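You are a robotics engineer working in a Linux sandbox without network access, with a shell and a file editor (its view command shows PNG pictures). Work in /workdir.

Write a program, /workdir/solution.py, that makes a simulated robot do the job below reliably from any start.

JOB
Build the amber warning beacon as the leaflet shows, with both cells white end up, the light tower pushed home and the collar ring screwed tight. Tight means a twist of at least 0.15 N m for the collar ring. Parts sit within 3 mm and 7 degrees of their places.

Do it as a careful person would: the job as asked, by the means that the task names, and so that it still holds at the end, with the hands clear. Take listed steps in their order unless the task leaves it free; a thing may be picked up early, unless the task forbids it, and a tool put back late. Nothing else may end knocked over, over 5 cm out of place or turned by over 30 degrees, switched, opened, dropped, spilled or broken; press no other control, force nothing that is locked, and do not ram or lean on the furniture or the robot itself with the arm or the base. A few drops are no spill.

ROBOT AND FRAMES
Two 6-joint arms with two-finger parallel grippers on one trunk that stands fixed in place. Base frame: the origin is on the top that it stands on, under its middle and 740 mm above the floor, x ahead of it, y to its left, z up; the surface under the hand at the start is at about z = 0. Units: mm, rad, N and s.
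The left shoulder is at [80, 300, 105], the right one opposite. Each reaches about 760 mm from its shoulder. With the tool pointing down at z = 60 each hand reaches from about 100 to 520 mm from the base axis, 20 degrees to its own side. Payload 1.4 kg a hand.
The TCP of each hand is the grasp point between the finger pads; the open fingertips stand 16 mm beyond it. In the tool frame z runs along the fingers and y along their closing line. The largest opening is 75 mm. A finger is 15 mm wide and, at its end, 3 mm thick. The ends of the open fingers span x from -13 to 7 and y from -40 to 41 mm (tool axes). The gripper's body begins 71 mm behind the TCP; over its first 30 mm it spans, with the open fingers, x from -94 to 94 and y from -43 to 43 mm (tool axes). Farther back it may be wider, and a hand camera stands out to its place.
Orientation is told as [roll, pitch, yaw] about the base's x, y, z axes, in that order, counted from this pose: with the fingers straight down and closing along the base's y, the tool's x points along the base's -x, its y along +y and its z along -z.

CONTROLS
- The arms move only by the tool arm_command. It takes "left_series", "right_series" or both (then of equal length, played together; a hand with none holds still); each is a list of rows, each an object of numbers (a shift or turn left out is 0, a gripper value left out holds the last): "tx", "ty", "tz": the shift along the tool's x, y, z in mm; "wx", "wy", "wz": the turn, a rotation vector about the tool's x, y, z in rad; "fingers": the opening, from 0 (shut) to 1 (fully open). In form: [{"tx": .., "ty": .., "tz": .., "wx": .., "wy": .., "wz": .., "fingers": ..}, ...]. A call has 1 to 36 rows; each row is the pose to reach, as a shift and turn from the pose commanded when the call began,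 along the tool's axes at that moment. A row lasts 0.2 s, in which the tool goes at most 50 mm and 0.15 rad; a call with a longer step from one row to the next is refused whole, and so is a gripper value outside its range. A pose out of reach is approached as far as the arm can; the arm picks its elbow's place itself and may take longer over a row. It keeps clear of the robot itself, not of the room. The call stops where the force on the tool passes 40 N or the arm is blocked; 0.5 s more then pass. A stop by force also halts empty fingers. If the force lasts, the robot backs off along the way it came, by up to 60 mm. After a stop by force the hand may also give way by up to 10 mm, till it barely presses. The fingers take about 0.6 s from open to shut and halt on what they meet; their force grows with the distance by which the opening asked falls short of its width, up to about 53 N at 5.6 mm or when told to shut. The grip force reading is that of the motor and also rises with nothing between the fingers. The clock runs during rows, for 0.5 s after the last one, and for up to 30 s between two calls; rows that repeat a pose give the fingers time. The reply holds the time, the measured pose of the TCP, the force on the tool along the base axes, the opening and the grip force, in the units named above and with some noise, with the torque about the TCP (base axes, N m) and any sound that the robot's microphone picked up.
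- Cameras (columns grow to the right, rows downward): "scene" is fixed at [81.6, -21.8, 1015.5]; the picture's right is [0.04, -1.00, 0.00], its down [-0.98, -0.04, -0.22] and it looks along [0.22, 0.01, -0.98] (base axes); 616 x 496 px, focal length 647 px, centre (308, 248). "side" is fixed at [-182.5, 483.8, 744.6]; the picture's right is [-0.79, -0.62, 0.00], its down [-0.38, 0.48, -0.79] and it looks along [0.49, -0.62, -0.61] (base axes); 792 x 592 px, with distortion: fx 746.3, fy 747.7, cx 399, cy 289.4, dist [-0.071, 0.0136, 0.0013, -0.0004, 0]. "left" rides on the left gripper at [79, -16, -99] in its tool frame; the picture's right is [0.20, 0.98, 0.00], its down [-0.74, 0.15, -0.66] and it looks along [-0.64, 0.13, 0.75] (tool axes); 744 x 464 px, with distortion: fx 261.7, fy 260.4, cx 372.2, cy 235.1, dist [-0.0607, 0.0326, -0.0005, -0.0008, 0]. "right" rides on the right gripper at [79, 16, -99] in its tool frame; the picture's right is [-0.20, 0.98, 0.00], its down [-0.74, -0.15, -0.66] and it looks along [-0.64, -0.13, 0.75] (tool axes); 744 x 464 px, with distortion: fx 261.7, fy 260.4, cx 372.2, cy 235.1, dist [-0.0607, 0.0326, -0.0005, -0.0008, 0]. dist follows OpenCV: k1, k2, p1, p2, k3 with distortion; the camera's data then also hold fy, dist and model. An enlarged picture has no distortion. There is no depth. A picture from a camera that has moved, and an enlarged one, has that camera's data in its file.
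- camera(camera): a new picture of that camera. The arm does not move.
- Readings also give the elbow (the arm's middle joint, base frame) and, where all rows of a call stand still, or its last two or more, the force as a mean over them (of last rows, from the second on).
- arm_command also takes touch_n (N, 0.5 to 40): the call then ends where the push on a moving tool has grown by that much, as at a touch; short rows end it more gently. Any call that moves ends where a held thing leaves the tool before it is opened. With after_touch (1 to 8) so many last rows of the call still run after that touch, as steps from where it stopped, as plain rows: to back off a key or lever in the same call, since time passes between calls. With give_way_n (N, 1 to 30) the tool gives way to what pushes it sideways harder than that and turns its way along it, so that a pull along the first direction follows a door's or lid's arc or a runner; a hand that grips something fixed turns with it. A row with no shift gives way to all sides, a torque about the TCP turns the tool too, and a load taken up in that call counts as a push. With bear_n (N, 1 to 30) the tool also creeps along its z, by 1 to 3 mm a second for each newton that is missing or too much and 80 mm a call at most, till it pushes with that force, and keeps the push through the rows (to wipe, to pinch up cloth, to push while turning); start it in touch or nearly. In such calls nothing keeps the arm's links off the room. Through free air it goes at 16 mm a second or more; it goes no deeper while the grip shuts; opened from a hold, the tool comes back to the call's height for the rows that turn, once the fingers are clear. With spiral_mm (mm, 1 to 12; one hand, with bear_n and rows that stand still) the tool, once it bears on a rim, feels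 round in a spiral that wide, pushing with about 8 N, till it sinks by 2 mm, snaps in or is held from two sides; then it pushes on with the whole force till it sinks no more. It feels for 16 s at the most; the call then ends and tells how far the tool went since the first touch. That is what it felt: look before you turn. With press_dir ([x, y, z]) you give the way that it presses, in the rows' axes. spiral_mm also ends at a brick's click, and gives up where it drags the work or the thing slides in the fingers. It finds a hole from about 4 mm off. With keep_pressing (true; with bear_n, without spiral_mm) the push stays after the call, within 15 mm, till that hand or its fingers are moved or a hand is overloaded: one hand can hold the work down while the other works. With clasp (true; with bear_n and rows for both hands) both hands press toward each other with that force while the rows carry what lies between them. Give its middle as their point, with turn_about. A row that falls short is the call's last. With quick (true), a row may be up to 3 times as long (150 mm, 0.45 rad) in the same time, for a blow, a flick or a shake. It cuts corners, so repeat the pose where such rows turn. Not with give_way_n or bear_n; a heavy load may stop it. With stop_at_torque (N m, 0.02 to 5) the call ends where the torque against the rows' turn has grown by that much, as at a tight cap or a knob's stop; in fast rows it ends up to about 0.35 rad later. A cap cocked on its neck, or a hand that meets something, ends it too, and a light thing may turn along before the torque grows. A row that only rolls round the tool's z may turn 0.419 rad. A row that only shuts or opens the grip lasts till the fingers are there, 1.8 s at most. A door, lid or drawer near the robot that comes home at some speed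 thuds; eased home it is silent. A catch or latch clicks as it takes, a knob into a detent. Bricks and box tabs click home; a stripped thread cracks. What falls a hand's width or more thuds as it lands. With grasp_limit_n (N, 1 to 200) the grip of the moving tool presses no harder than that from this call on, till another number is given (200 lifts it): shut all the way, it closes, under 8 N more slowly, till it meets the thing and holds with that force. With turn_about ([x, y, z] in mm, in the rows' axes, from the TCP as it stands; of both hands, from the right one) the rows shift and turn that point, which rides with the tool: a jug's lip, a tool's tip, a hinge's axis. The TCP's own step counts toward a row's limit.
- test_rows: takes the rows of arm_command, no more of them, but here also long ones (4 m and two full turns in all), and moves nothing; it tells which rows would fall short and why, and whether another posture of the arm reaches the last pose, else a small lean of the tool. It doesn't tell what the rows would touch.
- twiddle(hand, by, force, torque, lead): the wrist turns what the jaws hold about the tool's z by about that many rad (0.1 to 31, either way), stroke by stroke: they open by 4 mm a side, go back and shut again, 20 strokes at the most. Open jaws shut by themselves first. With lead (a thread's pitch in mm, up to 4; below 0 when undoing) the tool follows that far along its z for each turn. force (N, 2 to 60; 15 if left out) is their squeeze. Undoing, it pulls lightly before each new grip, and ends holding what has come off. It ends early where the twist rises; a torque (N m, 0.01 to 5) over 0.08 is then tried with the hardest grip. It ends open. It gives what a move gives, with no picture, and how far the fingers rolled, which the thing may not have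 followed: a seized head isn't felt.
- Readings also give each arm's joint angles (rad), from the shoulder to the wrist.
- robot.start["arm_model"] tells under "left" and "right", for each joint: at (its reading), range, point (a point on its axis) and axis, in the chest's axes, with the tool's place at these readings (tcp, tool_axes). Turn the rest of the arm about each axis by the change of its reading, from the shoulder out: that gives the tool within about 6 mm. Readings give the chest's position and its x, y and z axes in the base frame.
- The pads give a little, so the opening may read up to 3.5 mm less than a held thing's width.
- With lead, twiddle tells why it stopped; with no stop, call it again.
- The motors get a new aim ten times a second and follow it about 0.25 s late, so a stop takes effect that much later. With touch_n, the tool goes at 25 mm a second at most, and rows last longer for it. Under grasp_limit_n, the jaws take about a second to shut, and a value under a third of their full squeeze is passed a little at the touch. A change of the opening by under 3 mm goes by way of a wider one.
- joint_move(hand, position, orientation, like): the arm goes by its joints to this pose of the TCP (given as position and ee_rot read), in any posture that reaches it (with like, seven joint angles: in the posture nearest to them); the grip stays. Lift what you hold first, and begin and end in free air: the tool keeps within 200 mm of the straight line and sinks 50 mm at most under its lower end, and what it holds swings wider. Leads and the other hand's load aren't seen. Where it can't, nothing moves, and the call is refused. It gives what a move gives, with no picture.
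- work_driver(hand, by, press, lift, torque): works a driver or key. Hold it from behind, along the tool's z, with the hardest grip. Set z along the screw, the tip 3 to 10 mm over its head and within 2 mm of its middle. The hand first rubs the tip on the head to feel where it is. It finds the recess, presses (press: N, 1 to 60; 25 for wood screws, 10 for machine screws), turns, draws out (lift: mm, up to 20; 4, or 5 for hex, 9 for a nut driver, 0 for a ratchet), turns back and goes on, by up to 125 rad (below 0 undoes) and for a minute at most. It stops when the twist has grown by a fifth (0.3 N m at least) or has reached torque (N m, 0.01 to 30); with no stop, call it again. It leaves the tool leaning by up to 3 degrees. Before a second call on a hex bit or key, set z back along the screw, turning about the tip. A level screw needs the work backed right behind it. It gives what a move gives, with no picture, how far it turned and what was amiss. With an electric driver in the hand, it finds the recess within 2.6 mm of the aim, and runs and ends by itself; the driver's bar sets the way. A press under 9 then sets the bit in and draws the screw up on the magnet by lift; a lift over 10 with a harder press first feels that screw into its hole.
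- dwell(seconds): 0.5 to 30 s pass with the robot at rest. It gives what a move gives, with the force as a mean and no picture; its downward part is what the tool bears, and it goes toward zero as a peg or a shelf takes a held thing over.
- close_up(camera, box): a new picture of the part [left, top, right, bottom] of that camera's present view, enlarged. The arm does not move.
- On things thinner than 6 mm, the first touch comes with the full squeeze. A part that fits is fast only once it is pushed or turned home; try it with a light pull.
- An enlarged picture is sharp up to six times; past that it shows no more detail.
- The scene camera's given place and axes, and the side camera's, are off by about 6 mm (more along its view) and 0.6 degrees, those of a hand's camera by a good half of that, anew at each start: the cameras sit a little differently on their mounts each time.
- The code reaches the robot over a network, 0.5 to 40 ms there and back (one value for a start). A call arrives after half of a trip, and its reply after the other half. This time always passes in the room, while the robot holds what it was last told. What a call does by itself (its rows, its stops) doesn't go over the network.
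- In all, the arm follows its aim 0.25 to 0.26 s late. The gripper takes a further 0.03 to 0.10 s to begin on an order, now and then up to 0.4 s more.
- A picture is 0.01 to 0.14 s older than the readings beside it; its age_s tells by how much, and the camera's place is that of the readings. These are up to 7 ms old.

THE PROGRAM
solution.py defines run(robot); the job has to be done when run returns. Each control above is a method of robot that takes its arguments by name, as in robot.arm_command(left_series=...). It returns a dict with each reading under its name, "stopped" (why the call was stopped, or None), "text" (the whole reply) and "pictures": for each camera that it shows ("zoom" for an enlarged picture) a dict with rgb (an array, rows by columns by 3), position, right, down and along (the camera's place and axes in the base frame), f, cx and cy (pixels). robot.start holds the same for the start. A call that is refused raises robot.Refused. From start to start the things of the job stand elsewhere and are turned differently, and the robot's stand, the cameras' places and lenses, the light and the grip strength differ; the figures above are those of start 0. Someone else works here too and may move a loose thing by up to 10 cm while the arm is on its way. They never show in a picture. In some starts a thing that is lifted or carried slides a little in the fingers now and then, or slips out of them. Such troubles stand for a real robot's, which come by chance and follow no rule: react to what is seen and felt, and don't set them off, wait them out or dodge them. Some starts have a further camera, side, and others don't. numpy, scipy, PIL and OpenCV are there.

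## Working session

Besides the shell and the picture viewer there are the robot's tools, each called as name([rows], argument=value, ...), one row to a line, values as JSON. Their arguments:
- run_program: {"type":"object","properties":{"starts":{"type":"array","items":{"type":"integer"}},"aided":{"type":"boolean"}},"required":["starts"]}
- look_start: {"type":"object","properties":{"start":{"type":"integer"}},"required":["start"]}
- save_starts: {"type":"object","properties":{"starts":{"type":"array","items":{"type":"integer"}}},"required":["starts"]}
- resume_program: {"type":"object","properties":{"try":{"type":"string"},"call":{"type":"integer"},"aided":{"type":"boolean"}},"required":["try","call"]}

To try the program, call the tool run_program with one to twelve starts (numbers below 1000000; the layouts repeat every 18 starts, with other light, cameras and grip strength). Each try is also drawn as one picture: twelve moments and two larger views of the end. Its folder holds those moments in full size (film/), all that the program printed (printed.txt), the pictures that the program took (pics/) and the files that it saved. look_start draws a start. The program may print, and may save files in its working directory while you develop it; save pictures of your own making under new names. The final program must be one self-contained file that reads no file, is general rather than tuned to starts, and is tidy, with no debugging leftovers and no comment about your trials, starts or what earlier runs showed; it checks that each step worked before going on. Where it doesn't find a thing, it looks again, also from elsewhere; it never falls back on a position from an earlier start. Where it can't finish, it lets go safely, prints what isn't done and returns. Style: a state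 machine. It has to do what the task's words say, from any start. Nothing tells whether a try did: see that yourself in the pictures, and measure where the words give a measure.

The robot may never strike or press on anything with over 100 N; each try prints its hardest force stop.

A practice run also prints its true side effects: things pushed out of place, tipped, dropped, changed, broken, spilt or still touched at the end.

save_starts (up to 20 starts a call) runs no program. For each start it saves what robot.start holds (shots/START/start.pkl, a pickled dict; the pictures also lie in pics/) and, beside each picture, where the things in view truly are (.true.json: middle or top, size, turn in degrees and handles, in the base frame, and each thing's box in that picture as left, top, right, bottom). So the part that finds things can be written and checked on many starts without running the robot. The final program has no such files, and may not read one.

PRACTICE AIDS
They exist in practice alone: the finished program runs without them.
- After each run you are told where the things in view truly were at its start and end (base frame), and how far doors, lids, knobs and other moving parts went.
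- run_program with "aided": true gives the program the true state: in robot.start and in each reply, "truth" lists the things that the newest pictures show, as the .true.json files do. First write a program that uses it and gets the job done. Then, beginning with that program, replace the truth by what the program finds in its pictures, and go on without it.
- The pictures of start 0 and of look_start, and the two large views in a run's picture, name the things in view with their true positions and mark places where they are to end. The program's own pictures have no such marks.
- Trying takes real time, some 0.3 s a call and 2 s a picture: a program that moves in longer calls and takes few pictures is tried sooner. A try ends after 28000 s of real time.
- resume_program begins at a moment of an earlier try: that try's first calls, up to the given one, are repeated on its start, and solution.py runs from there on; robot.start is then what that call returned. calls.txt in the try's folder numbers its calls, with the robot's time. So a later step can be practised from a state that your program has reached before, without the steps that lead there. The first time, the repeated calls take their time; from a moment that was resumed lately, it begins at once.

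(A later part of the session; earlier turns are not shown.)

```bash
cd /workdir && cat src/60_skills.py
```

```text
# ---------------------------------------------------------------- looking, taking and putting

MIN_QUALITY, RECOGNISED, GOOD = 0.45, 0.55, 0.66
PINCH, FEEL = 0.95, 2.5
GIVE = 0.23
GRIP_DOUBT = np.array([0.5, 0.3, 0.5, 0.015, 0.03, 0.015])
SLIP_DOUBT = np.array([2.5, 0.6, 2.5, 0.03, 0.12, 0.03])
SEAT_DOUBT = np.array([1.0, 1.0, 2.0, 0.04, 0.04, 0.04])
ASKEW = np.array([4.0, 4.0, 4.0, 0.14, 0.14, 0.14])
LEANING = np.array([6.0, 6.0, 7.0, 0.3, 0.3, 0.2])


def turned_doubt(spread, pose):
    """The covariance, in base axes, of deviations that are given along the axes of a pose."""
    axes = np.kron(np.eye(2), pose[:3, :3])
    return (axes * spread ** 2) @ axes.T


def find_askew(view, shape, result, spread):
    """Tries whether a thing that fits poorly has tilted; gives the better fit."""
    if result.quality >= GOOD:
        return result
    tilted = find(view, shape, result.pose, np.diag(spread ** 2))
    return tilted if tilted.quality > max(result.quality + 0.15, RECOGNISED) and tilted.count > result.count else result


def find_turn(view, shape, result):
    """Tries every turn of a thing that is round but for its small features; gives the best fit."""
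    spread = [1, 1, 1, 0.01, 0.01, 0.1]
    poses = [fit(view, shape, result.pose @ upright(0 * UP, yaw), spread).pose for yaw in np.arange(0, shape.period, 15 * DEG)]
    return max([result] + [fit(view, shape, pose, spread, 1.0) for pose in poses], key=lambda result: result.quality)


def end_for_end(pose):
    middle = apply(pose, UP * TOWER_HEIGHT / 2)
    return upright(middle, np.pi) @ shifted(pose, -middle)


def blades_seen(view, pose):
    """The tower's ends differ only by its blades. Tells how well a view bears them out: from -1, where they are
    missing, over 0, where they would be hidden, to 1."""
    points = apply(pose, BLADE_POINTS)
    shown = ~view.hidden(points, [(SHAPES["tower"], pose)] + view.screens)
    yellow = view.read(view.logs, view.project(points)[None])[0] @ CUES["yellow"]
    return float((np.clip(4 * yellow - 1.6, -1, 1) * shown).mean())


def over(pose, height, part):
    """The pose of the tool at which the part that it holds is so high over a pose."""
    return shifted(pose, UP * height) @ inverse(part.local)


class Hands:
    """The skills that the job is made of."""

    def __init__(self, link):
        self.link = link
        self.arms = [Arm(link, "right"), Arm(link, "left")]
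        self.world, self.calibration = World(self.arms), Calibration(self.arms)
        self.planner, self.base = Planner(self.world), self.world.base
        self.grip, self.width, self.pinched = None, None, PINCH_WIDTH - 0.7

    def look(self, arm, *parts, astray=0.0):
        """Measures parts in one enlarged picture; `astray` allows for their having moved by so many mm.
        Gives their poses as they are seen from the hand, and None for a part that is not seen."""
        extra = np.diag((astray * np.array([1, 1, 0.2, 0.002, 0.002, 0.03]) / 3) ** 2)
        doubts = {part: self.doubt(arm, part) + extra for part in parts}
        pad = 2 + 3 * np.sqrt(max(max(doubt[0, 0], doubt[1, 1]) for doubt in doubts.values()))
        view, tool = arm.snap(np.vstack([part.points for part in parts]), pad), arm.pose
        fingers, results = arm.fingers, {}
        for part, doubt in doubts.items():
            view.screens = [fingers] + [(other.shape, other.pose) for other in self.world.around(part, part.middle)
                                        if other.margin < 5 and not (part.rough and other.parent is part)]
            expected = results[part.parent].pose @ part.local if part.parent in results else part.pose
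            if part.parent is self.base and self.base not in results:
                doubt = doubt + self.doubt(arm, self.base)
            result = self.recognise(view, part, doubt) if part.rough else find(view, part.shape, expected, doubt)
            if part.kind == "tower" and not part.parent:
                if blades_seen(view, end_for_end(result.pose)) > blades_seen(view, result.pose) + 0.6:
                    continue
            if part.parent or part.disturbed:
                level, result = result, find_askew(view, part.shape, result, LEANING if part.rough else ASKEW)
                if result is not level and not part.parent:
                    part.rest(result.pose, ASKEW)
            if result.quality >= (RECOGNISED if part.rough else MIN_QUALITY):
                results[part] = result
        seen = {part: inverse(tool) @ result.pose for part, result in results.items()}
        for part, result in results.items():
            result.pose = arm.pose @ seen[part]
            if part is arm.held:
                seen[part] = self.update_grip(arm, result)
            elif part.mark is not None:
                shift = (result.pose - part.pose)[:2, 3]
                if shift @ np.linalg.solve((doubts[part] - extra)[:2, :2], shift) > 9:
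                    part.rest(levelled(part.mark.guess, result.pose), NUDGED)
                self.calibration.add(arm, part.mark, result)
                part.margin = 0.0
        return [arm.pose @ seen[part] if part in seen else None for part in parts]

    def recognise(self, view, part, doubt):
        """Finds out how a part rests that only the fixed cameras have seen."""
        place = part.middle
        poses = [posed(part.shape, posture, place, yaw_of(part.pose @ inverse(posture))) for posture in part.postures]
        results = [find(view, self.world.figure(part), pose, doubt) for pose in poses]
        merits = [result.quality - 0.03 * rank for rank, result in enumerate(results)]
        if part.kind == "tower":
            results += [fit(view, part.shape, end_for_end(result.pose), doubt, 1.0) for result in results]
            merits = [result.quality * (1 + 0.3 * blades_seen(view, result.pose)) - 0.03 * (rank % 2)
                      for rank, result in enumerate(results)]
        result = results[np.argmax(merits)]
        pose = min(poses, key=lambda pose: norm((pose - result.pose)[2] * [30, 30, 30, 1]))
        if part is self.base:
            result = find_turn(view, self.world.figure(part), result)
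        pose = levelled(pose, result.pose)
        part.rest(shifted(pose, place - middle_of(part.shape, pose)), part.mark.spread)
        return result

    def doubt(self, arm, part):
        if part.mark is not None:
            return self.calibration.doubt(arm, part.mark)
        return turned_doubt(SLIP_DOUBT, arm.pose) if part is arm.held else np.diag(SEAT_DOUBT ** 2)

    def update_grip(self, arm, result):
        """Weighs a sighting of the held part against how it was taken. A part that has slid is taken as seen."""
        tool = arm.pose
        prior, noise = turned_doubt(GRIP_DOUBT, tool), fit_noise(result, arm.camera[:3, 3])
        change = twist_to(tool @ self.grip, result.pose)
        weighed = np.linalg.solve(prior + noise, change)
        if change @ weighed > 20:
            self.grip = arm.held.local = inverse(tool) @ result.pose
        else:
            arm.held.local = inverse(tool) @ nudged(tool @ self.grip, prior @ weighed)
        return arm.held.local

    def must_see(self, arm, *parts, besides=()):
        """Gives the poses of parts, after a wider search if need be. Parts `besides` them may be hidden."""
        for astray in (0, 15):
            poses = self.look(arm, *besides, *parts, astray=astray)[len(besides):]
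            missing = [part for part, pose in zip(parts, poses) if pose is None]
            if not missing:
                return poses
        raise Missing(missing[0])

    def visit(self, arm, viewpoint):
        self.world.travel(arm, viewpoint, FULL_OPENING)
        if len(arm.mount_fixes) < 4:
            arm.find_fingers()

    def inspect(self, *parts):
        """Looks at parts from close by, from one side after another; gives their poses as they are seen."""
        missing = parts[0]
        for arm in sorted(self.arms, key=lambda arm: not arm.calibrated):
            viewpoints = list(itertools.islice(self.planner.viewpoints(arm, parts[0]), 0, 9, 4))
            for number, viewpoint in enumerate(viewpoints):
                self.visit(arm, viewpoint)
                poses = self.look(arm, *parts, astray=8 * number)
                missing = next((part for part, pose in zip(parts, poses) if pose is None), None)
                if missing is None:
                    if not arm.calibrated:
                        self.calibrate(arm, parts[0])
                    return poses
            if viewpoints:
                break
        raise Missing(missing)

    def calibrate(self, arm, part):
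        """Looks at a part from several sides."""
        for yaw in (-0.9, 0.9, 0.0):
            viewpoint = next(self.planner.viewpoints(arm, part, [yaw]), None)
            if viewpoint is not None:
                self.visit(arm, viewpoint)
                self.must_see(arm, part)
        if not arm.mount_fixes:
            raise Setback(f"the {arm.side} hand's camera does not make out the fingers")
        arm.calibrated = True

    def surround(self, arm, part, grasp):
        """Brings the open fingers down round a part, look by look; gives its pose."""
        planned = part.pose
        self.world.travel(arm, shifted(planned @ grasp.approach, UP * grasp.rise), grasp.opening)
        arm.open_to(grasp.opening)
        pose, = self.must_see(arm, part)
        if norm(twist_to(planned, part.pose)[:5] * [0.6, 0.6, 1, 30, 30]) > 6:
            raise Setback(f"the {part.kind} does not lie as was thought")
        if norm(twist_to(arm.pose, shifted(pose @ grasp.approach, UP * grasp.rise))[:3]) > 1.5:
            arm.glide(shifted(pose @ grasp.approach, UP * grasp.rise), tolerance=2.0)
        arm.glide(shifted(pose @ grasp.approach, UP * 4))
        pose, = self.must_see(arm, part)
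        arm.glide(pose @ grasp.approach, step=3, tolerance=0.8)
        pose, = self.must_see(arm, part)
        if norm(twist_to(arm.pose, pose @ grasp.approach)[:3]) > 3:
            raise Setback(f"the fingers are not round the {part.kind}")
        return pose if part.mark is None else nudged(pose, 0.5 * twist_to(pose, part.pose))

    def pick(self, arm, part, grasp):
        pose = self.surround(arm, part, grasp)
        if part.kind == "seal":
            arm.push(arm.pose, FEEL, arm.pose[:3, 3], rows=2)
        self.close(arm, grasp.span, HANDLING[part.kind].force)
        if not max(grasp.width - 5, 0.2 * grasp.width) < arm.opening < grasp.width + 2.5:
            arm.open_to(grasp.opening)
            raise Missing(part)
        part.ride(arm, pose @ grasp.approach @ inverse(grasp.local))
        part.local[:3, 3] -= [0, apply(part.local, grasp.local[:3, 3])[1], 0]
        arm.held, self.grip, self.width = part, part.local, arm.opening
        arm.rise(grasp.rise, step=8)
        self.must_see(arm, part)

    def unseat(self, arm, part, grasp, spot):
        """Lifts the seal ring off its boss and lets it down over a spot close by. A pinch does not hold it for long,
        so this is done without a pause."""
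        pose = self.surround(arm, part, grasp)
        self.pinch(arm)
        part.disturbed = True
        start, shift = arm.pose, (spot - part.pose)[:3, 3]
        for step, pace in ((UP * PINCH_LIFT, 45), (shift * [1, 1, 0] + UP * PINCH_LIFT, 25), (shift, 12)):
            arm.glide(shifted(start, step), pace)
        self.release(arm, 12)
        part.rest(upright(spot[:3, 3] - UP * (PINCH_DEPTH + 2.7)), ROUGH)
        self.withdraw(arm)
        if all(self.look(arm, part)[0] is None for _ in range(2)):
            part.rest(pose, ROUGH)
            raise Setback(f"the {part.kind} has not come off its boss")

    def close(self, arm, width, force):
        """Closes the fingers on something this wide."""
        arm.stay(2, width + 4.5)
        arm.stay(1, 0, grasp_limit_n=force)

    def pinch(self, arm):
        """Closes the fingers anew until they barely press; the seal ring squashes and slides out of a firmer grip."""
        for attempt in range(24):
            arm.stay(2, PINCH_WIDTH + 4.5)
            forces = []
            for fingers in (self.pinched, None, None):
                arm.stay(1, fingers)
                forces.append(arm.grip_force)
            force = np.mean(forces[1:])
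            if PINCH - 0.55 < force < PINCH + 0.55 + 0.03 * attempt and forces[0] < force + 1:
                return
            self.pinched = np.clip(self.pinched + np.clip((force - PINCH) / 11, -0.1, 0.3), PINCH_WIDTH - 2.2, PINCH_WIDTH + 0.8)

    def holds(self, arm):
        """Whether the part that was taken is still between the fingers."""
        return arm.opening > max(self.width - 4, self.width / 2)

    def release(self, arm, spare):
        """Opens the fingers by so much; the grip is let off before its limit is lifted."""
        opening, arm.held = min(arm.opening + spare, FULL_OPENING), None
        arm.stay(2, opening)
        arm.stay(1, opening, grasp_limit_n=NO_LIMIT)
        arm.open_to(opening)

    def withdraw(self, arm):
        """Draws the hand, with what it holds, straight up until it is above everything that is close to it."""
        load = arm.held and (arm.held.shape, arm.held.local)
        hand = self.world.hand(arm, arm.joints, arm.opening, load)
        near = [part for part in self.world.parts if not carried_by(part, [arm]) and not part.lost
                and norm(part.middle[:2] - arm.pose[:2, 3]) < 50]
        height = max([part.points[:, 2].max() for part in near], default=20) + 12 - lowest(hand)
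        if height > 0:
            arm.rise(height)

    def put_down(self, arm, spot):
        """Lets the held part go at a pose. One that has fallen before may tip or roll, and is measured anew."""
        part = arm.held
        self.world.travel(arm, over(spot, HOVER, part))
        self.look(arm, part)
        arm.glide(over(spot, 4, part))
        arm.glide(over(spot, -0.5, part), step=2, adapt=False)
        self.release(arm, min(HANDLING[part.kind].spare, 12))
        part.rest(spot, ROUGH if part.disturbed else NUDGED * [2, 2, 1, 1, 1, 2])
        self.withdraw(arm)
        if not part.rough:
            self.must_see(arm, part)

    def target(self, arm, part):
        """Looks at the held part and at what it goes on, and gives its seat as seen from the hand. The board is of
        no help when it is seen edge on."""
        if part.kind == "tower" and unit(arm.camera[:3, 3] - part.pose[:3, 3])[2] > 0.4:
            board = self.world.part("board")
            pose, _ = self.must_see(arm, board, part, besides=[self.base])
            turn = np.pi * round((yaw_of(part.seat) - yaw_of(board.local)) / np.pi)
            return upright(apply(pose, UP * SOCKET_TOP), yaw_of(pose) + turn)
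        return self.must_see(arm, self.base, part)[0] @ part.seat

    def align(self, arm, part, height, tolerance, bias=0.0):
        """Corrects, look by look, until the held part is right over its seat, shifted by `bias`; gives that place."""
        lever = {"board": 14, "tower": 4}.get(part.kind, 0)
        for _ in range(10):
            target = shifted(self.target(arm, part), bias)
            twist = twist_to(part.pose, shifted(target, UP * height))
            if norm(twist[:2]) + lever * abs(twist[5]) < tolerance and abs(twist[2]) < 1.8 and norm(twist[3:5]) < 0.035:
                return target
            if self.planner.strain(arm, over(target, height, part), arm.opening, 0.2, skip=[part]) == np.inf:
                raise Setback(f"the {part.kind} cannot be brought over its seat as it is held")
            arm.glide(over(target, height, part), step=5)
            tolerance *= 1.12
        raise Setback(f"the {part.kind} cannot be lined up with its seat")

    def insert(self, arm, part, release):
        """Lowers the held part, step by step and under the eye of the hand's camera, to `release` mm over its seat."""
        *stops, last = HANDLING[part.kind].stops
        self.world.travel(arm, over(self.base.pose @ part.seat, stops[0], part))
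        for height, below in zip(stops, stops[1:] + [last]):
            arm.glide(over(self.align(arm, part, height, 1.5 if height == stops[0] else 0.9), below, part), step=5)
        target = self.enter(arm, part) if HANDLING[part.kind].entry else self.align(arm, part, last, 0.45)
        if (part.pose - target)[2, 3] > release + 0.5:
            arm.glide(over(target, release, part), step=2, adapt=False)
        self.unsettle()

    def enter(self, arm, part):
        """Lowers the held part past the rim on which it could catch, and gives its seat; the tower is pushed home.
        If it does catch, its height is known, which tells how far the camera has misjudged it along the line of sight."""
        handling, bias = HANDLING[part.kind], 0 * UP
        for feel in (0, 0.8, -0.8, 1.6, -1.6, 0):
            target = self.align(arm, part, handling.stops[-1], 0.45, bias)
            arm.glide(over(target, handling.entry - 5.3, part), step=1.5, adapt=False)
            if part.kind == "tower" and self.press_home(arm, part.pose):
                return target
            seat = self.target(arm, part)
            height, sight = (part.pose - seat)[2, 3], unit(part.pose[:3, 3] - arm.camera[:3, 3])
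            if height < handling.entry - 2:
                return target
            most = 1 / max(norm(sight[:2]), 0.28)
            bias = np.clip((height - handling.entry) / sight[2], -most, most) * sight + feel * unit(sight * [1, 1, 0])
            arm.rise(handling.stops[-1] + 1 + bias[2] - height, step=3)
        raise Setback(f"the {part.kind} does not go in")

    def unsettle(self):
        """The base has been touched, and may stand a little differently now."""
        self.base.rest(levelled(self.base.mark.guess, self.base.pose), NUDGED)
        self.base.margin = 0.0

    def press_home(self, arm, pose):
        """Pushes straight down on the thing at this pose, harder and harder; tells whether it was heard to snap in."""
        start, point, self.link.sounds = arm.pose, pose[:3, 3], []

        def level():
            return frame([*start[:2, 3], arm.pose[2, 3] - 0.5], start[:3, :3])

        for force in (3, 6, 8, 10, 12, 14, 17, 20):
            arm.push(level(), force, point)
            if self.link.sounds:
                arm.push(level(), force + 4, point)
                break
        arm.push(shifted(level(), UP * (0.5 + GIVE * force)), 0, point)
        return self.link.snapped

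    def press_on(self, arm, part):
        """Pushes a part home with the fingertips on its top."""
        yaws, top = self.planner.stroke(arm), self.world.top(part)
        self.world.travel(arm, self.planner.astride(yaws[len(yaws) // 2], top + 14), 3)
        for height in (6, 0.5):
            axis = upright(self.must_see(arm, self.base, part)[1][:3, 3] * [1, 1, 0])
            arm.glide(self.planner.astride(yaws[len(yaws) // 2], top + height, axis), step=3)
        self.press_home(arm, shifted(axis, UP * top))
        self.unsettle()
        self.withdraw(arm)

    def set_on_thread(self, arm, part):
        """Lets the held collar sink until it rests on the thread."""
        start = arm.pose
        for _ in range(3):
            arm.push(frame([*start[:2, 3], arm.pose[2, 3] - 1.5], start[:3, :3]), 2, part.pose[:3, 3], rows=2)
        arm.push(frame([*start[:2, 3], arm.pose[2, 3] + 0.5], start[:3, :3]), 0, part.pose[:3, 3], rows=1)

    def straddle(self, arm, yaw, tips, opening):
        """Brings the open fingers down on both sides of the beacon; gives the base's pose as seen from there."""
        outward, tool = self.planner.outward(arm), arm.pose
        height, now = tool[2, 3] - FINGERTIP, outward + wrapped(yaw_of(tool @ frame(rotation=TOOL_DOWN)) - outward)
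        if norm(twist_to(tool, self.planner.astride(now, height))[[0, 1, 3, 4]] * [1, 1, 50, 50]) < 6:
            arm.open_to(opening)
            yaws = np.linspace(now, yaw, int(abs(yaw - now) / (7.5 * DEG)) + 2)[1:]
            path = [arm.joints_for(self.planner.astride(between, height)) for between in yaws]
            if any(q is None for q in path) or arm.play(path):
                raise Setback(f"the {arm.side} hand could not turn about the beacon")
        else:
            self.withdraw(arm)
            self.world.travel(arm, self.planner.astride(yaw, self.world.top(self.base) + 8), opening)
            arm.open_to(opening)
        for tolerance in (None, 0.8) if arm.pose[2, 3] - FINGERTIP > tips + 10 else (0.8,):
            pose = upright(self.must_see(arm, self.base)[0][:3, 3])
            arm.glide(self.planner.astride(yaw, tips + (0 if tolerance else 8), pose), step=8, tolerance=tolerance)
        return pose

    def centre_seal(self, arm):
        """Closes the fingers lightly on the thread below the seal ring, which pushes it to the middle; twice, crosswise."""
        yaws = self.planner.stroke(arm)
        for index in (max(len(yaws) // 2 - 7, 0), min(len(yaws) // 2 + 8, len(yaws) - 1)):
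            self.straddle(arm, yaws[index], 41, 70)
            arm.stay(1, 0, grasp_limit_n=8)
            self.release(arm, 20)
            self.unsettle()
        arm.rise(34)


# ---------------------------------------------------------------- screwing the collar

FREE_PRESS, HARD_PRESS = 8.0, 21.0
SNUG, JAMMED, TIGHT, AMPLE = 0.09, 0.2, 0.24, 0.34
COLLAR_HOME = 35.0


class Screwing:
    """Turns the collar stroke by stroke. The hand presses down so that the mat holds the base, and the twist is
    told by how far the soft wrist trails its aim, less what it trails while the collar runs free."""

    def __init__(self, hands, arm):
        self.hands, self.arm, self.planner = hands, arm, hands.planner
        self.collar, self.base = hands.world.part("collar"), hands.base
        self.free_lags, self.turned, self.axis = [], 0.0, None

    def height(self):
        """Measures the collar; gives the height of its foot on the base."""
        base, collar = self.hands.must_see(self.arm, self.base, self.collar)
        self.collar.local = self.collar.seat = frame(UP * (inverse(base) @ collar)[2, 3])
        return self.collar.local[2, 3]

    def take(self, yaw):
        self.axis = self.hands.straddle(self.arm, yaw, self.collar.local[2, 3] + HANDLING["collar"].tips, 71)
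        self.hands.close(self.arm, HANDLING["collar"].width, NO_LIMIT)
        if abs(self.arm.opening - HANDLING["collar"].width) > 4:
            self.leave()
            raise Setback("the fingers did not close on the collar")

    def leave(self):
        """Takes the press and the twist off, and lets go."""
        arm = self.arm
        yaw, tips = yaw_of(arm.pose @ frame(rotation=TOOL_DOWN)), arm.pose[2, 3] - FINGERTIP - self.axis[2, 3]
        q = arm.joints_for(self.planner.astride(yaw, tips + 1, self.axis))
        arm.play([arm.joints if q is None else q] * 2, adapt=False)
        self.hands.release(arm, 13.5)
        self.hands.unsettle()

    def turn(self, yaws, press):
        """Turns through these yaws; gives the twist in N m by which the wrist then trails, clockwise."""
        arm, tips = self.arm, self.arm.pose[2, 3] - FINGERTIP - self.axis[2, 3] - 0.3
        path = [arm.joints_for(self.planner.astride(yaw, tips, self.axis)) for yaw in yaws]
        if any(q is None for q in path) or arm.play([arm.straining(q, press, self.axis[:3, 3]) for q in path], adapt=False):
            self.leave()
            raise Setback("the hand was stopped while it turned the collar")
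        return STIFFNESS[5] * (arm.solve(arm.command, strict=False)[5] - arm.joints[5])

    def twist(self, lag):
        return lag - (np.median(self.free_lags) if len(self.free_lags) > 3 else 0.15)

    def run_down(self):
        """One stroke; tells whether the collar has begun to bind."""
        yaws, binds = self.planner.stroke(self.arm), False
        self.take(yaws[0])
        for piece in np.array_split(yaws[1:], round(len(yaws) / 6)):
            lag = self.turn(piece, FREE_PRESS if self.turned > np.pi else FREE_PRESS / 2)
            self.turned += len(piece) * 6 * DEG
            binds = self.twist(lag) > (SNUG if self.collar.local[2, 3] < COLLAR_HOME + 1.8 else JAMMED)
            if binds:
                break
            self.free_lags.append(lag)
        self.leave()
        return binds

    def back_off(self):
        """Undoes the collar until it has dropped back to the start of the thread."""
        while self.turned > -np.pi / 2:
            yaws = self.planner.stroke(self.arm)[::-1]
            self.take(yaws[0])
            for piece in np.array_split(yaws[1:], 3):
                self.turn(piece, FREE_PRESS)
            self.leave()
            self.turned -= abs(yaws[-1] - yaws[0])
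        self.turned = 0.0

    def tighten(self):
        """Turns on in small steps under a hard press; gives the twist that the collar has taken."""
        yaws, twists = self.planner.stroke(self.arm), [0.0]
        start = yaws[max(len(yaws) // 2 - 5, 0)]
        self.take(start)
        for press in np.linspace(0, HARD_PRESS, 4)[1:]:
            self.turn([start] * 2, press)
        for yaw in np.arange(start, max(start - 64 * DEG, yaws[-1]), -4 * DEG)[1:]:
            twists.append(self.twist(self.turn([yaw] * 2, HARD_PRESS)))
            if min(twists[-2:]) > AMPLE or sum(twist > TIGHT for twist in twists) > 4:
                break
        self.turn([yaw_of(self.arm.pose @ frame(rotation=TOOL_DOWN))] * 2, HARD_PRESS / 2)
        self.leave()
        return float(np.mean(twists[-2:]))
```

```bash
cd /workdir && cat src/70_job.py
```

```text
# ---------------------------------------------------------------- the job

EASY, PATIENCE, STAMINA = 2.8, 6, 30


class Job:
    """The state machine. Each state is a method that gives the next one; `decide` picks the step that is due."""

    def __init__(self, robot):
        self.hands = Hands(Link(robot))
        self.world, self.planner, self.base = self.hands.world, self.hands.planner, self.hands.base
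        self.survey = Survey(self.hands.link, self.world)
        self.screwing = Screwing(self.hands, self.world.arms[0])
        self.sited = self.tight = False
        self.placed, self.setback, self.tries = None, None, 0
        self.visits, self.setbacks, self.stagings = (collections.Counter() for _ in range(3))

    def run(self):
        state = self.begin
        while state is not None:
            stage = len(self.waiting), state.__name__
            self.visits[stage] += 1
            if self.setbacks[stage] >= PATIENCE or (self.visits[stage] > STAMINA and state != self.decide):
                state = self.finish
            try:
                state = state()
            except Setback as setback:
                print(f"{state.__name__}: {setback}")
                self.setback, state = setback, self.recover
                self.setbacks[stage] += 1

    @property
    def waiting(self):
        """The parts that are still to be fitted, in the leaflet's order."""
        return [part for part in self.world.parts if part.kind in SEAT_HEIGHTS and not part.fitted]

    @property
    def due(self):
        """The part whose turn it is; of the two cells, one that is at hand."""
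        alike = [part for part in self.waiting if part.kind == self.waiting[0].kind]
        return min(alike, key=lambda part: (part.lost, part.parent is None), default=None)

    @property
    def holding(self):
        return next((arm for arm in self.world.arms if arm.held), None)

    def begin(self):
        for arm in self.world.arms:
            arm.find_fingers()
        self.survey.locate()
        self.world.park()
        return self.decide

    def decide(self):
        due, arm = self.due, self.holding
        if arm and not self.base.lost:
            return self.fit if arm.held is due and self.tries < 2 and not self.base.rough else self.set_aside
        if not arm and any(part.rough and not part.lost for part in self.world.parts):
            return self.measure
        if self.base.lost or (due and due.lost):
            return self.search
        if self.placed:
            return self.check
        if due is None:
            return self.finish if self.tight else self.screw
        if overturned(due):
            return self.right
        if not self.sited:
            return self.site
        return self.unseat if due.on_boss else self.fetch

    def search(self):
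        self.survey.locate()
        for part in (self.base, self.due):
            if part and part.lost:
                self.survey.refuted.clear()
                raise Setback(f"the {part.kind} is nowhere to be seen")
        return self.decide

    def measure(self):
        """Looks from close by at one of the things that have only been seen from afar."""
        hand = self.world.arms[0].pose[:3, 3]
        part = min((part for part in self.world.parts if part.rough and not part.lost),
                   key=lambda part: (part is not self.base, norm(part.middle - hand)))
        try:
            self.hands.inspect(part)
        except Missing:
            self.survey.refuted.append((part.kind, part.middle))
            raise
        if part.on_boss:
            self.survey.find_holder(part)
        return self.decide

    def site(self):
        """Sets the base where the hand can fit every part and turn the collar."""
        parts = [part for part in self.waiting if not part.lost and not overturned(part)]
        plan = None if self.world.part("tower").fitted else self.planner.site(parts)
        if plan is None or self.carry_out(plan, self.base):
            self.sited = True
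        return self.decide

    def right(self):
        """Turns a part that has fallen over a step toward upright."""
        part = self.due
        part.disturbed, plan = True, self.planner.righting(part)
        if plan is None:
            raise Setback(f"no way to turn the {part.kind} upright")
        self.carry_out(plan, part)
        return self.decide

    def unseat(self):
        """Moves the seal ring off its boss, to where it can be taken by its wall."""
        part = self.due
        plan = self.planner.unseating(part)
        if plan is None:
            self.sited = False
            raise Setback(f"no way to take the {part.kind} off its boss")
        if plan.arm.calibrated:
            self.hands.unseat(plan.arm, part, plan.grasp, plan.spot)
        else:
            self.hands.calibrate(plan.arm, part)
        return self.decide

    def fetch(self):
        """Takes the part that is due; if it cannot go to its seat as it lies, it is laid down better first."""
        part = self.due
        cost, plan = self.planner.direct(part)
        if cost > EASY and (plan is None or self.stagings[part] < 1):
            plan = self.planner.staged(part) or plan
        if plan is None or self.stagings[part] > PATIENCE:
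            self.sited = False
            raise Setback(f"no way to take the {part.kind} to its place")
        if self.carry_out(plan, part) and plan.spot is not None:
            self.stagings[part] += 1
        return self.decide

    def carry_out(self, plan, part):
        """Takes a part as planned, and lays it down if the plan says so. An arm is calibrated before its first use."""
        if not plan.arm.calibrated:
            self.hands.calibrate(plan.arm, part)
            return False
        self.tries = 0
        self.survey.refuted.clear()
        self.hands.pick(plan.arm, part, plan.grasp)
        if plan.spot is not None:
            self.hands.put_down(plan.arm, plan.spot)
        return True

    def set_aside(self):
        arm = self.holding
        self.sited &= arm.held is not self.base
        self.hands.put_down(arm, self.planner.aside(arm, arm.held))
        return self.decide

    def fit(self):
        hands, arm = self.hands, self.holding
        part = arm.held
        self.tries += 1
        cost, part.seat, release = self.planner.best_seat(arm, part, inverse(part.local), arm.opening, gap=0.4)
        if cost == np.inf:
            return self.set_aside
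        hands.insert(arm, part, release)
        home = part.kind != "tower" or hands.link.snapped
        if part.kind == "collar":
            hands.set_on_thread(arm, part)
        hands.release(arm, HANDLING[part.kind].clear)
        part.ride(self.base, self.base.pose @ part.seat)
        self.placed = part
        hands.withdraw(arm)
        return self.check if home and part.kind != "seal" else self.settle

    def settle(self):
        """Presses the tower home, or centres the seal ring so that it drops onto its shoulder."""
        self.tries += 1
        if self.placed.kind == "tower":
            self.hands.press_on(self.world.arms[0], self.placed)
        else:
            self.hands.centre_seal(self.world.arms[0])
        return self.check

    def check(self):
        """Looks whether the part that was put in sits in its place. If it does not, the tower and the seal ring are
        settled again; any other part is taken again as it is."""
        part = self.placed
        base, pose = self.hands.inspect(self.base, part)
        error = twist_to(base @ part.seat, pose)
        part.fitted = norm(error[:2]) < 2.8 and -4 < error[2] < 2.2 and norm(error[3:5]) < 7 * DEG
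        may_settle = part.kind == "seal" or (part.kind == "tower" and norm(error[:2]) < 4)
        if may_settle and not part.fitted and self.tries < PATIENCE:
            return self.settle
        self.placed = None
        if not part.fitted:
            part.local = inverse(base) @ pose
            raise Setback(f"the {part.kind} does not sit in its place")
        self.world.shunned.clear()
        return self.decide

    def screw(self):
        if not self.screwing.run_down():
            if self.screwing.turned > 10 * np.pi:
                raise Setback("the collar does not take the thread")
            self.screwing.height()
            return self.decide
        if self.screwing.height() > COLLAR_HOME + 2.5:
            self.screwing.back_off()
            raise Setback("the collar binds before it is home")
        return self.tighten

    def tighten(self):
        twist = self.screwing.tighten()
        self.tight = twist > TIGHT and abs(self.screwing.height() - COLLAR_HOME) < 2.5
        if twist > 2 * SNUG and not self.tight:
            raise Setback("the collar is not tight yet")
        return self.decide

    def recover(self):
        """Takes stock after a setback: what has left the hand, what has gone missing; then the hand is drawn clear."""
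        arm, missing, self.setback = self.holding, getattr(self.setback, "part", None), None
        self.world.shunned += [(arm, arm.joints) for arm in self.world.arms]
        if arm and not self.hands.holds(arm):
            self.dropped(arm, arm.held)
        elif missing and not carried_by(missing, self.world.arms):
            self.miss(missing)
        for arm in self.world.arms:
            if arm.fell_short:
                arm.back_out()
            self.hands.withdraw(arm)
        return self.decide

    def dropped(self, arm, part):
        """A part has left the hand. It is looked for in its seat if it was over that, or else on the table below."""
        self.hands.release(arm, HANDLING[part.kind].width + 4 - arm.opening)
        part.disturbed = True
        if part.seat is not None and norm(part.middle - self.base.middle) < 20:
            part.ride(self.base, self.base.pose @ part.seat)
            self.placed = part
        else:
            part.rest(posed(part.shape, POSTURES[part.kind][0], part.middle, yaw_of(part.pose)), ROUGH)
            self.sited &= part is not self.base

    def miss(self, part):
        """A part was not seen where it should be. First it is given a closer look, then it is searched for."""
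        if part.fitted:
            part.fitted, self.placed = False, part
            return
        lost = part.rough or part.parent is not None
        part.rest(part.pose, ROUGH)
        part.lost, part.disturbed = lost, True
        self.sited &= part is not self.base
        self.placed = None if part is self.placed else self.placed

    def finish(self):
        """Lays down what is still held, takes the hands away, and tells how the job stands."""
        for step in (self.set_aside, self.recover, self.set_aside, self.recover, self.retreat):
            try:
                if self.holding or step == self.retreat:
                    step()
            except Setback as setback:
                print(setback)
        undone = [f"fitting the {part.kind}" for part in self.waiting] + ["tightening the collar"] * (not self.tight)
        print("Not done: " + ", ".join(undone) if undone else "The beacon is built.")

    def retreat(self):
        for arm in self.world.arms:
            self.hands.withdraw(arm)
        arm = self.world.arms[0]
        self.world.travel(arm, max((arm.lookout(*lookout) for lookout in LOOKOUTS),
                                   key=lambda q: self.world.room(arm, q, FULL_OPENING)))


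def run(robot):
    Job(robot).run()
```

```bash
cd /workdir && cat src/50_plan.py
```

```text
# ---------------------------------------------------------------- choosing grasps and places

class Handling:
    """How a kind of part is taken and put in: its width, the height of the fingertips above its foot (`lying`: along
    it), how much wider the fingers open to take it and to leave it, and their force. On the way down it is lined up
    at the heights `stops` above its seat, it could catch on a rim at `entry`, and it is let go at one of `releases`."""

    def __init__(self, width, tips, spare, clear, force, stops=(), entry=None, releases=(0,), lying=None):
        self.width, self.tips, self.spare, self.clear, self.force = width, tips, spare, clear, force
        self.stops, self.entry, self.releases, self.lying = stops, entry, releases, lying


HANDLING = {
    "base": Handling(54.6, 22.0, 20, 20, 25),
    "cell": Handling(15.0, 18.0, 16, 4.5, 20, (26, 18), NECK_TOP - WELL_FLOOR, (3, 7, 10), lying=19.5),
    "board": Handling(12.0, 4.6, 16, 5, 20, (20, 11), POST_TIP - POST_SHOULDER),
    "tower": Handling(13.0, 14.0, 16, 5, 30, (22, 12.5), BLADE_LENGTH, (3,), lying=10.5),
    "seal": Handling(4.4, 1.3, 14, 3.2, 38, (64, 30), None, (22, 28)),
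    "lens": Handling(44.0, 22.0, 20, 12, 15, (62, 24, 7), 3.3),
    "collar": Handling(58.5, 8.0, 16, 13, 35, (72, 44, 14), 10, (1,)),
}
# A part that has fallen over, by its kind and its quarter turns: where along its axis it is taken, its width there,
# and between which tilts, in degrees, it is let go so that it comes to rest nearer to upright.
RIGHTING = {
    ("cell", 2): (13.0, 15.0, (88, 120)),
    ("board", 1): (0.6, 37.1, (0, 55)), ("board", 2): (0.6, 37.1, (55, 76)),
    ("lens", 1): (40.0, 43.2, (0, 14)), ("lens", 2): (40.0, 43.2, (92, 120)),
    ("collar", 1): (9.0, 58.5, (0, 35)), ("collar", 2): (9.0, 58.5, (86, 97)),
}
PINCH_WIDTH, PINCH_DEPTH, PINCH_LIFT, SLAB_SPOT = 49.7, 6.3, 20.0, np.array([80.0, 0, HOLDER_TOP])
TIP_EDGE, TIP_HALF = np.array([1.15, 0, FINGERTIP]), 5.85
YAWS, SKEWS, HOVER = np.arange(24) * 15 * DEG, np.array([0, -13, 13, -26, 26]) * DEG, 25.0


def pitched(yaw, pitch):
    return rot(UP * yaw) @ rot([0, pitch, 0]) @ TOOL_DOWN


def overturned(part):
    return (part.kind, part.quarters) in RIGHTING


class Grasp:
    """The pose of the tool in a part's frame, at the `approach` and (`local`) once the closing fingers have turned
    the part by `skew`. Grasps of one `family` lead to the same choice of poses at the seat."""

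    def __init__(self, part, tip, yaw, pitch, width, cost, family, skew=0.0):
        turn, to_part = pitched(yaw, pitch), inverse(part.level)
        tool = frame(tip + UP * TIP_HALF * abs(np.sin(pitch)) - turn @ TIP_EDGE, turn)
        self.local, self.approach = to_part @ tool, to_part @ upright(tip, skew) @ frame(-tip) @ tool
        self.width, self.family = width, family
        self.cost = cost + 12 * max(abs((part.pose @ self.local)[2, 1]) - 0.05, 0) + 5 * abs(skew)
        handling, self.span = HANDLING[part.kind], width + 26 * abs(skew)
        self.opening = min(self.span + (handling.clear if part.parent else handling.spare), FULL_OPENING)
        self.rise = max(part.points[:, 2].max() - tip[2], 0) + 14


def grasps(part, final=False):
    """The ways of taking a part as it is or, if `final`, for putting it on its seat. The seal ring is taken by its
    wall; round its boss there is no room for that, and it is pinched from outside."""
    handling, pose, skews = HANDLING[part.kind], part.level, [0.0] if part.parent else SKEWS
    if overturned(part):
        return righting_grasps(part)
    if part.quarters:
        footward = np.arctan2(-pose[1, 2], -pose[0, 2])
        tip = apply(pose, UP * handling.lying) * [1, 1, 0] + UP * max(pose[2, 3] - 5.0, 1.8)
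        return [Grasp(part, tip, footward + back * np.pi, pitch * DEG, handling.width,
                      abs(pitch - (35 if back else -35)) / 30 + 3 * back, (back, pitch), skew)
                for skew in skews for back in (0, 1) for pitch in (-35, -30, -24, -18, -12, -6, 0, 12, 24, 30, 35)]
    tip, pitches = pose[:3, 3] + UP * handling.tips, (0, -12, -24, -35, 15)
    if part.on_boss and not final:
        tip[2] = max(pose[2, 3] - PINCH_DEPTH, HOLDER_TOP + 1.3)
        return [Grasp(part, tip, yaw, pitch * DEG, PINCH_WIDTH, abs(pitch) / 25, (yaw, pitch)) for yaw in YAWS for pitch in pitches]
    if part.kind == "seal":
        return [Grasp(part, apply(pose @ upright(0 * UP, yaw), [0, side * SEAL_WALL, handling.tips]), yaw_of(pose) + yaw,
                      pitch * DEG, handling.width, abs(pitch) / 15, (side, pitch))
                for yaw in YAWS for side in (-1, 1) for pitch in pitches]
    if part.kind in ("board", "tower"):
        widths = (12.0, 17.0) if part.kind == "board" else (13.0, 13.0)
        return [Grasp(part, tip, yaw_of(pose) + k * np.pi / 2, pitch * DEG, widths[k % 2], abs(pitch) / 25, (k, pitch), skew)
                for skew in skews for k in range(4) for pitch in pitches]
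    return [Grasp(part, tip, yaw_of(pose) + yaw, pitch * DEG, handling.width, abs(pitch) / 25,
                  (yaw, pitch) if part.shape.period else pitch) for yaw in YAWS for pitch in pitches]


def righting_grasps(part):
    """The ways of taking an overturned part across its middle; the camera sees it best at a pitch above zero."""
    (along, width, _), pose, found = RIGHTING[part.kind, part.quarters], part.level, []
    yaws = YAWS if part.quarters == 2 else np.arctan2(pose[1, 2], pose[0, 2]) + np.array([0, np.pi])
    for yaw, pitch in itertools.product(yaws, np.array([-44, -36, -24, 0, 24, 32, 38, 44]) * DEG):
        tip = apply(pose, UP * along) + 5 * pitched(yaw, pitch)[:, 2] - UP * TIP_HALF * abs(np.sin(pitch))
        grasp = Grasp(part, tip, yaw, pitch, width, 1 - pitch, pitch if part.quarters == 2 else (yaw, pitch))
        if part.shape.distance(apply(grasp.local, hand_spheres(round(width + 1), "right")[:, :3])).min() > 0:
            found.append(grasp)
    return found


class Plan:
    """An arm takes a part by `grasp` and puts it at `seat` on the base, or else down at `spot` on the table."""

    def __init__(self, arm, grasp, seat=None, release=0.0, spot=None):
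        self.arm, self.grasp, self.seat, self.release, self.spot = arm, grasp, seat, release, spot


class Planner:
    def __init__(self, world):
        self.world, self.arms, self.base = world, world.arms, world.base

    def strain(self, arm, tool, opening, gap, load=None, skip=()):
        """How awkward a pose of the tool is; infinite where it is out of reach or nearer than `gap` to anything.
        Postures near those in which something went wrong count as more awkward."""
        q = arm.joints_for(tool, 3 * DEG)
        if q is None or lowest(self.world.hand(arm, q, opening)) < 1.2:
            return np.inf
        room = self.world.room(arm, q, opening, load, skip)
        if room < gap:
            return np.inf
        return (2 * max(0, 1 - arm.slack(q) / (20 * DEG)) ** 2 + 2 * max(0, 1 - room / (4 * gap)) ** 2
                + 0.15 * abs(q[5]) + 0.15 * abs(q[4])
                + sum(np.exp(-norm(q - failed) ** 2 / 0.1) for other, failed in self.world.shunned if other is arm))

    def pick_cost(self, arm, part, tool, grasp):
        """The fingertips may come close to what the part rests on, be that the base or the holder."""
        gap, skip = 0.5 if part.parent else 3.0, [part]
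        if part.kind == "seal" and (part.on_boss or self.strain(arm, tool, grasp.opening, 0.5, skip=skip) < np.inf):
            skip.append(self.world.holder)
        cost = grasp.cost + self.strain(arm, tool, grasp.opening, gap, skip=skip)
        if cost < np.inf:
            cost += 0.3 * self.strain(arm, shifted(tool, UP * grasp.rise), grasp.opening, 1.5 * gap, skip=skip)
            cost += self.screening(part, tool @ inverse(grasp.local), (tool @ arm.mount)[:3, 3])
        return cost

    def screening(self, part, pose, eye):
        """How much it counts that other things hide a part at this pose from an eye."""
        centre, shares = apply(pose, part.shape.cloud.mean(0)), np.linspace(0.3, 0.9, 12)
        line = eye + shares[:, None] * (centre - eye)
        gaps = [(other.shape.distance(apply(inverse(other.pose), line)) / shares).min()
                for other in self.world.around(part, centre) if not carried_by(part, [other, other.parent])
                and not carried_by(other, [part]) and (part.kind, other.kind) != ("seal", "holder")]
        return float(np.clip(2 - min(gaps, default=np.inf) / 5, 0, 3))

    def seats(self, part):
        """Where a part may go, in the base's frame."""
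        fitted = [other for other in self.world.parts if other.fitted]
        if part.kind == "cell":
            taken = [other.local[0, 3] for other in fitted if other.kind == "cell"]
            places = [(x, 0, WELL_FLOOR) for x in (-WELL_X, WELL_X) if all(abs(x - other) > 5 for other in taken)]
        else:
            places = [(0, 0, SEAT_HEIGHTS[part.kind])]
        return [upright(place, yaw) for place in places for yaw in ((0, np.pi) if part.shape.period else YAWS)]

    def best_seat(self, arm, part, local, width, enough=0.0, gap=1.0):
        """The cost, seat and height of release that suit a part held with the tool at `local`."""
        handling, best = HANDLING[part.kind], (np.inf, None, None)
        opening = min(width + handling.clear, FULL_OPENING)
        for seat, (rank, release) in itertools.product(self.seats(part), enumerate(handling.releases)):
            tool = self.base.pose @ seat @ local
            cost = 0.5 * rank
            if cost < best[0]:
                cost += self.strain(arm, shifted(tool, UP * release), opening, gap, skip=[part])
            if cost < best[0]:
                cost += 0.3 * self.strain(arm, shifted(tool, UP * handling.stops[0]), opening, 2 * gap, skip=[part])
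            if cost < best[0]:
                best = cost, seat, release
            if best[0] < enough:
                break
        return best

    def picks(self, part, arms):
        """The best way of taking a part for each arm and family of grasps, as (cost, arm, grasp), best first."""
        best = {}
        for arm, grasp in itertools.product(arms, grasps(part)):
            cost = self.pick_cost(arm, part, part.pose @ grasp.approach, grasp) + arm.handicap
            if cost < best.get((arm, grasp.family), [np.inf])[0]:
                best[arm, grasp.family] = cost, arm, grasp
        return sorted(best.values(), key=first)

    def direct(self, part):
        """The best plan that takes a part from where it is to its seat, if there is one."""
        best = np.inf, None
        for cost, arm, grasp in self.picks(part, self.arms):
            if cost < best[0]:
                more, seat, release = self.best_seat(arm, part, grasp.local, grasp.width)
                if cost + more < best[0]:
                    best = cost + more, Plan(arm, grasp, seat, release)
        return best

    def spots(self, part, ideal, room=20.0):
        """Places on the table with this much room round a part, those nearest to `ideal` first."""
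        reach = np.linalg.norm(part.points[:, :2] - part.pose[:2, 3], axis=1).max()
        places = np.array([(x, y, 2.0) for x in range(130, 421, 15) for y in range(-480, 121, 15)], float)
        for thing in self.world.fixtures + self.world.obstacles + self.world.parts:
            if not carried_by(thing, [part]):
                places = places[thing.shape.distance(apply(inverse(thing.pose), places)) > reach + thing.margin + room]
        return places[np.argsort(np.linalg.norm(places[:, :2] - ideal[:2], axis=1))] * [1, 1, 0]

    def moved(self, part, place, turn):
        """The pose of a part when it is turned and set down at another place on the table."""
        pose = frame(place, rot(UP * turn) @ part.level[:3, :3])
        return shifted(pose, -UP * apply(pose, part.shape.cloud)[:, 2].min())

    def finals(self, part, within=0.0):
        """The grasps by which a part can be put on its seat, as (cost, arm, grasp): the best, and all within so much."""
        options = [(grasp.cost + arm.handicap, arm, grasp) for arm, grasp in itertools.product(self.arms, grasps(part, True))]
        seat_costs, found, best = {}, [], np.inf
        for cost, arm, grasp in sorted(options, key=first):
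            if cost > best + within:
                break
            if (arm, grasp.family) not in seat_costs:
                seat_costs[arm, grasp.family] = self.best_seat(arm, part, grasp.local, grasp.width, enough=0.5)[0]
            found.append((cost + seat_costs[arm, grasp.family], arm, grasp))
            best = min(best, found[-1][0])
        return sorted((item for item in found if item[0] < min(best + within + 1e-6, np.inf)), key=first)

    def carry(self, part, picks, pose, limit):
        """The best of these picks by which a part can also be set down at `pose`, as a plan."""
        costs = [(cost + self.pick_cost(arm, part, pose @ grasp.local, grasp) - grasp.cost, arm, grasp)
                 for cost, arm, grasp in picks]
        cost, arm, grasp = min(costs, key=first, default=(np.inf, None, None))
        return Plan(arm, grasp, spot=pose) if cost < np.inf and cost < picks[0][0] + limit else None

    def staged(self, part):
        """A plan that sets a part down where and how it can be taken straight to its seat, if there is one."""
        finals, picks = self.finals(part, 0.3), self.picks(part, self.arms)[:4]
        finals = finals[::max(1, len(finals) // 6)]
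        for limit in (0.8, 2.0, 6.0) if finals and picks else ():
            ideal = finals[0][1].before(part.pose[:3, 3], 310)
            for place, turn in itertools.product(self.spots(part, ideal)[:120:4], sorted(wrapped(YAWS), key=abs)):
                pose = self.moved(part, place, turn)
                if any(self.pick_cost(arm, part, pose @ grasp.local, grasp) < grasp.cost + limit for _, arm, grasp in finals):
                    plan = self.carry(part, picks, pose, limit)
                    if plan:
                        return plan
        return None

    def righting(self, part):
        """A plan that swings an overturned part toward upright and lets it go as close to the table as the hand
        can be. Failing that, one that lays it down with its foot toward the front, where this is easier."""
        picks, (least, most), options = self.picks(part, self.arms), RIGHTING[part.kind, part.quarters][2], []
        for (cost, arm, grasp), pitch in itertools.product(picks, np.arange(-76, 77, 2) * DEG):
            tool, hand = frame(rotation=pitched(0, pitch)), hand_spheres(round(grasp.opening), arm.side)
            pose = tool @ inverse(grasp.local)
            foot, tilt = apply(pose, part.shape.cloud)[:, 2].min(), tilt_of(pose) / DEG
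            drop = max(foot + 4 - lowest(np.c_[apply(tool, hand[:, :3]), hand[:, 3]]), 0)
            if least <= tilt <= most:
                options.append((cost + drop / 8 + (tilt - least) / 10, arm, grasp, shifted(pose, UP * (drop - foot))))
        places = {arm: self.spots(part, arm.before(part.middle, 320), 45)[:100:5] for arm in self.arms}
        for _, arm, grasp, posture in sorted(options, key=first)[:40]:
            for place, yaw in itertools.product(places[arm], YAWS):
                spot = posed(part.shape, posture, place, yaw)
                if all(self.strain(arm, shifted(spot, UP * height) @ grasp.local, grasp.opening, 8, skip=[part]) < 1.2
                       for height in (0, HOVER)):
                    return Plan(arm, grasp, spot=spot)
        arm, footward = self.arms[0], np.arctan2(-part.pose[1, 2], -part.pose[0, 2])
        for off, place in itertools.product((0, 0.7, -0.7, 1.4, -1.4), places[arm]):
            plan = self.carry(part, picks, self.moved(part, place, arm.bearing(place) + off - footward), 6.0)
            if plan:
                return plan
        return None

    def unseating(self, part):
        """A plan that takes the seal ring from its boss straight across to the holder's slab, or else to the table."""
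        holder, picks = self.world.holder, self.picks(part, self.arms)[:30]
        slab = [] if holder.lost else [apply(holder.pose, SLAB_SPOT)]
        for limit, place in itertools.product((2.5, 6.0), slab + list(self.spots(part, part.middle)[:40:4])):
            shift = place + UP * (PINCH_DEPTH + 2.7) - part.pose[:3, 3]
            way = [share * shift * [1, 1, 0] + UP * PINCH_LIFT for share in (0.25, 0.5, 0.75, 1)] + [shift]
            for cost, arm, grasp in picks:
                tools = (shifted(part.pose @ grasp.local, step) for step in way)
                if all(cost + self.strain(arm, tool, grasp.opening, 3, skip=[part, holder]) < picks[0][0] + limit for tool in tools):
                    return Plan(arm, grasp, spot=shifted(part.pose, shift))
        return None

    def aside(self, arm, part):
        """A free place at which the held part can be laid down, or else be let go as it is, close to the table."""
        spots = self.spots(part, arm.before(part.middle, 300))[:160:8]
        as_held, opening = shifted(part.pose, -UP * part.points[:, 2].min()), min(arm.opening + 12, FULL_OPENING)
        postures = [posture for posture in POSTURES[part.kind] if posture[2, 3] < 10] + [as_held]
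        for posture, drop, place, yaw in itertools.product(postures, (0, 4, 10), spots, YAWS):
            spot = shifted(posed(part.shape, posture, place, yaw), UP * drop)
            if all(self.strain(arm, shifted(spot, UP * height) @ inverse(part.local), opening, 3, skip=[part]) < 2
                   for height in (0, HOVER)):
                return spot
        raise Setback(f"no place to lay the {part.kind} down")

    def astride(self, yaw, tips, base=None):
        """The tool pointing down along the beacon's axis, with the fingertips at this height."""
        turn, base = rot(UP * yaw) @ TOOL_DOWN, self.base.pose if base is None else base
        return frame(apply(base, UP * tips) - turn @ TIP_EDGE, turn)

    def outward(self, arm):
        return arm.bearing(self.base.middle)

    def free_yaws(self, arm):
        """The longest run of yaws, in clockwise order, through which the hand can turn astride the beacon."""
        yaws = self.outward(arm) + np.arange(120, -121, -6) * DEG
        runs = itertools.groupby(yaws, lambda yaw: self.strain(arm, self.astride(yaw, 45), 72, 8, skip=[self.base]) < np.inf)
        return max((list(run) for free, run in runs if free), key=len, default=[])

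    def stroke(self, arm):
        yaws = self.free_yaws(arm)
        if len(yaws) < 12:
            raise Setback("no room to turn the hand about the beacon")
        return yaws

    def hemmed_in(self, part):
        """Whether there is no easy way to take a part."""
        return all(self.pick_cost(arm, part, part.pose @ grasp.approach, grasp) > grasp.cost + 2.5
                   for arm, grasp in itertools.product(self.arms, grasps(part)))

    def site_cost(self, pose, parts, limit=np.inf):
        """How awkward it is to fit these parts with the base at this pose. Near the trunk the arm has little room."""
        base, mark = self.base, self.base.mark
        base.mark = Landmark(pose, NUDGED)
        strokes = len(self.free_yaws(self.arms[0]))
        total = 4 * max(0, 1 - strokes / 34) + max(0, 260 - norm(pose[:2, 3])) / 60 if strokes > 15 else np.inf
        for part in sorted(parts, key=lambda part: not part.quarters):
            if total < limit:
                total += min(map(first, self.finals(part)), default=np.inf) + 8 * self.hemmed_in(part)
        base.mark = mark
        return total

    def site(self, parts):
        """A plan that sets the base where these parts are easier to fit; None if it stands well enough."""
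        base, picks = self.base, self.picks(self.base, self.arms)
        best = self.site_cost(base.pose, parts) - 1.2, None
        if not picks or best[0] < 0.4 * len(parts) - 1.2:
            return None
        arm, here = self.arms[0], base.middle
        for place, side in itertools.product([here, *self.spots(base, arm.before(here, 285))[:240:6]], (-30 * DEG, 30 * DEG)):
            turn = wrapped(arm.bearing(place) + side - yaw_of(base.pose), np.pi)
            pose, effort = self.moved(base, place, turn), norm(place - here) / 300
            cost = effort + self.site_cost(pose, parts, best[0] - effort)
            plan = self.carry(base, picks[:12], pose, 2.0) if cost < best[0] else None
            if plan:
                best = cost, plan
        return best[1]

    def viewpoints(self, arm, part, yaws=(0, -0.7, 0.7, -1.4, 1.4)):
        """Poses of the tool from which the hand's camera sees a part well, the best first."""
        target = part.middle + UP * self.world.top(part)
        for gap, yaw, pitch in itertools.product((40, 60, 85), yaws, (0, -18, -35, -50)):
            turn = pitched(arm.bearing(target) + yaw, pitch * DEG)
            tool = frame(target - turn @ [12, 0, FINGERTIP + gap], turn)
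            if self.strain(arm, tool, FULL_OPENING, 12) < 3:
                yield tool
```

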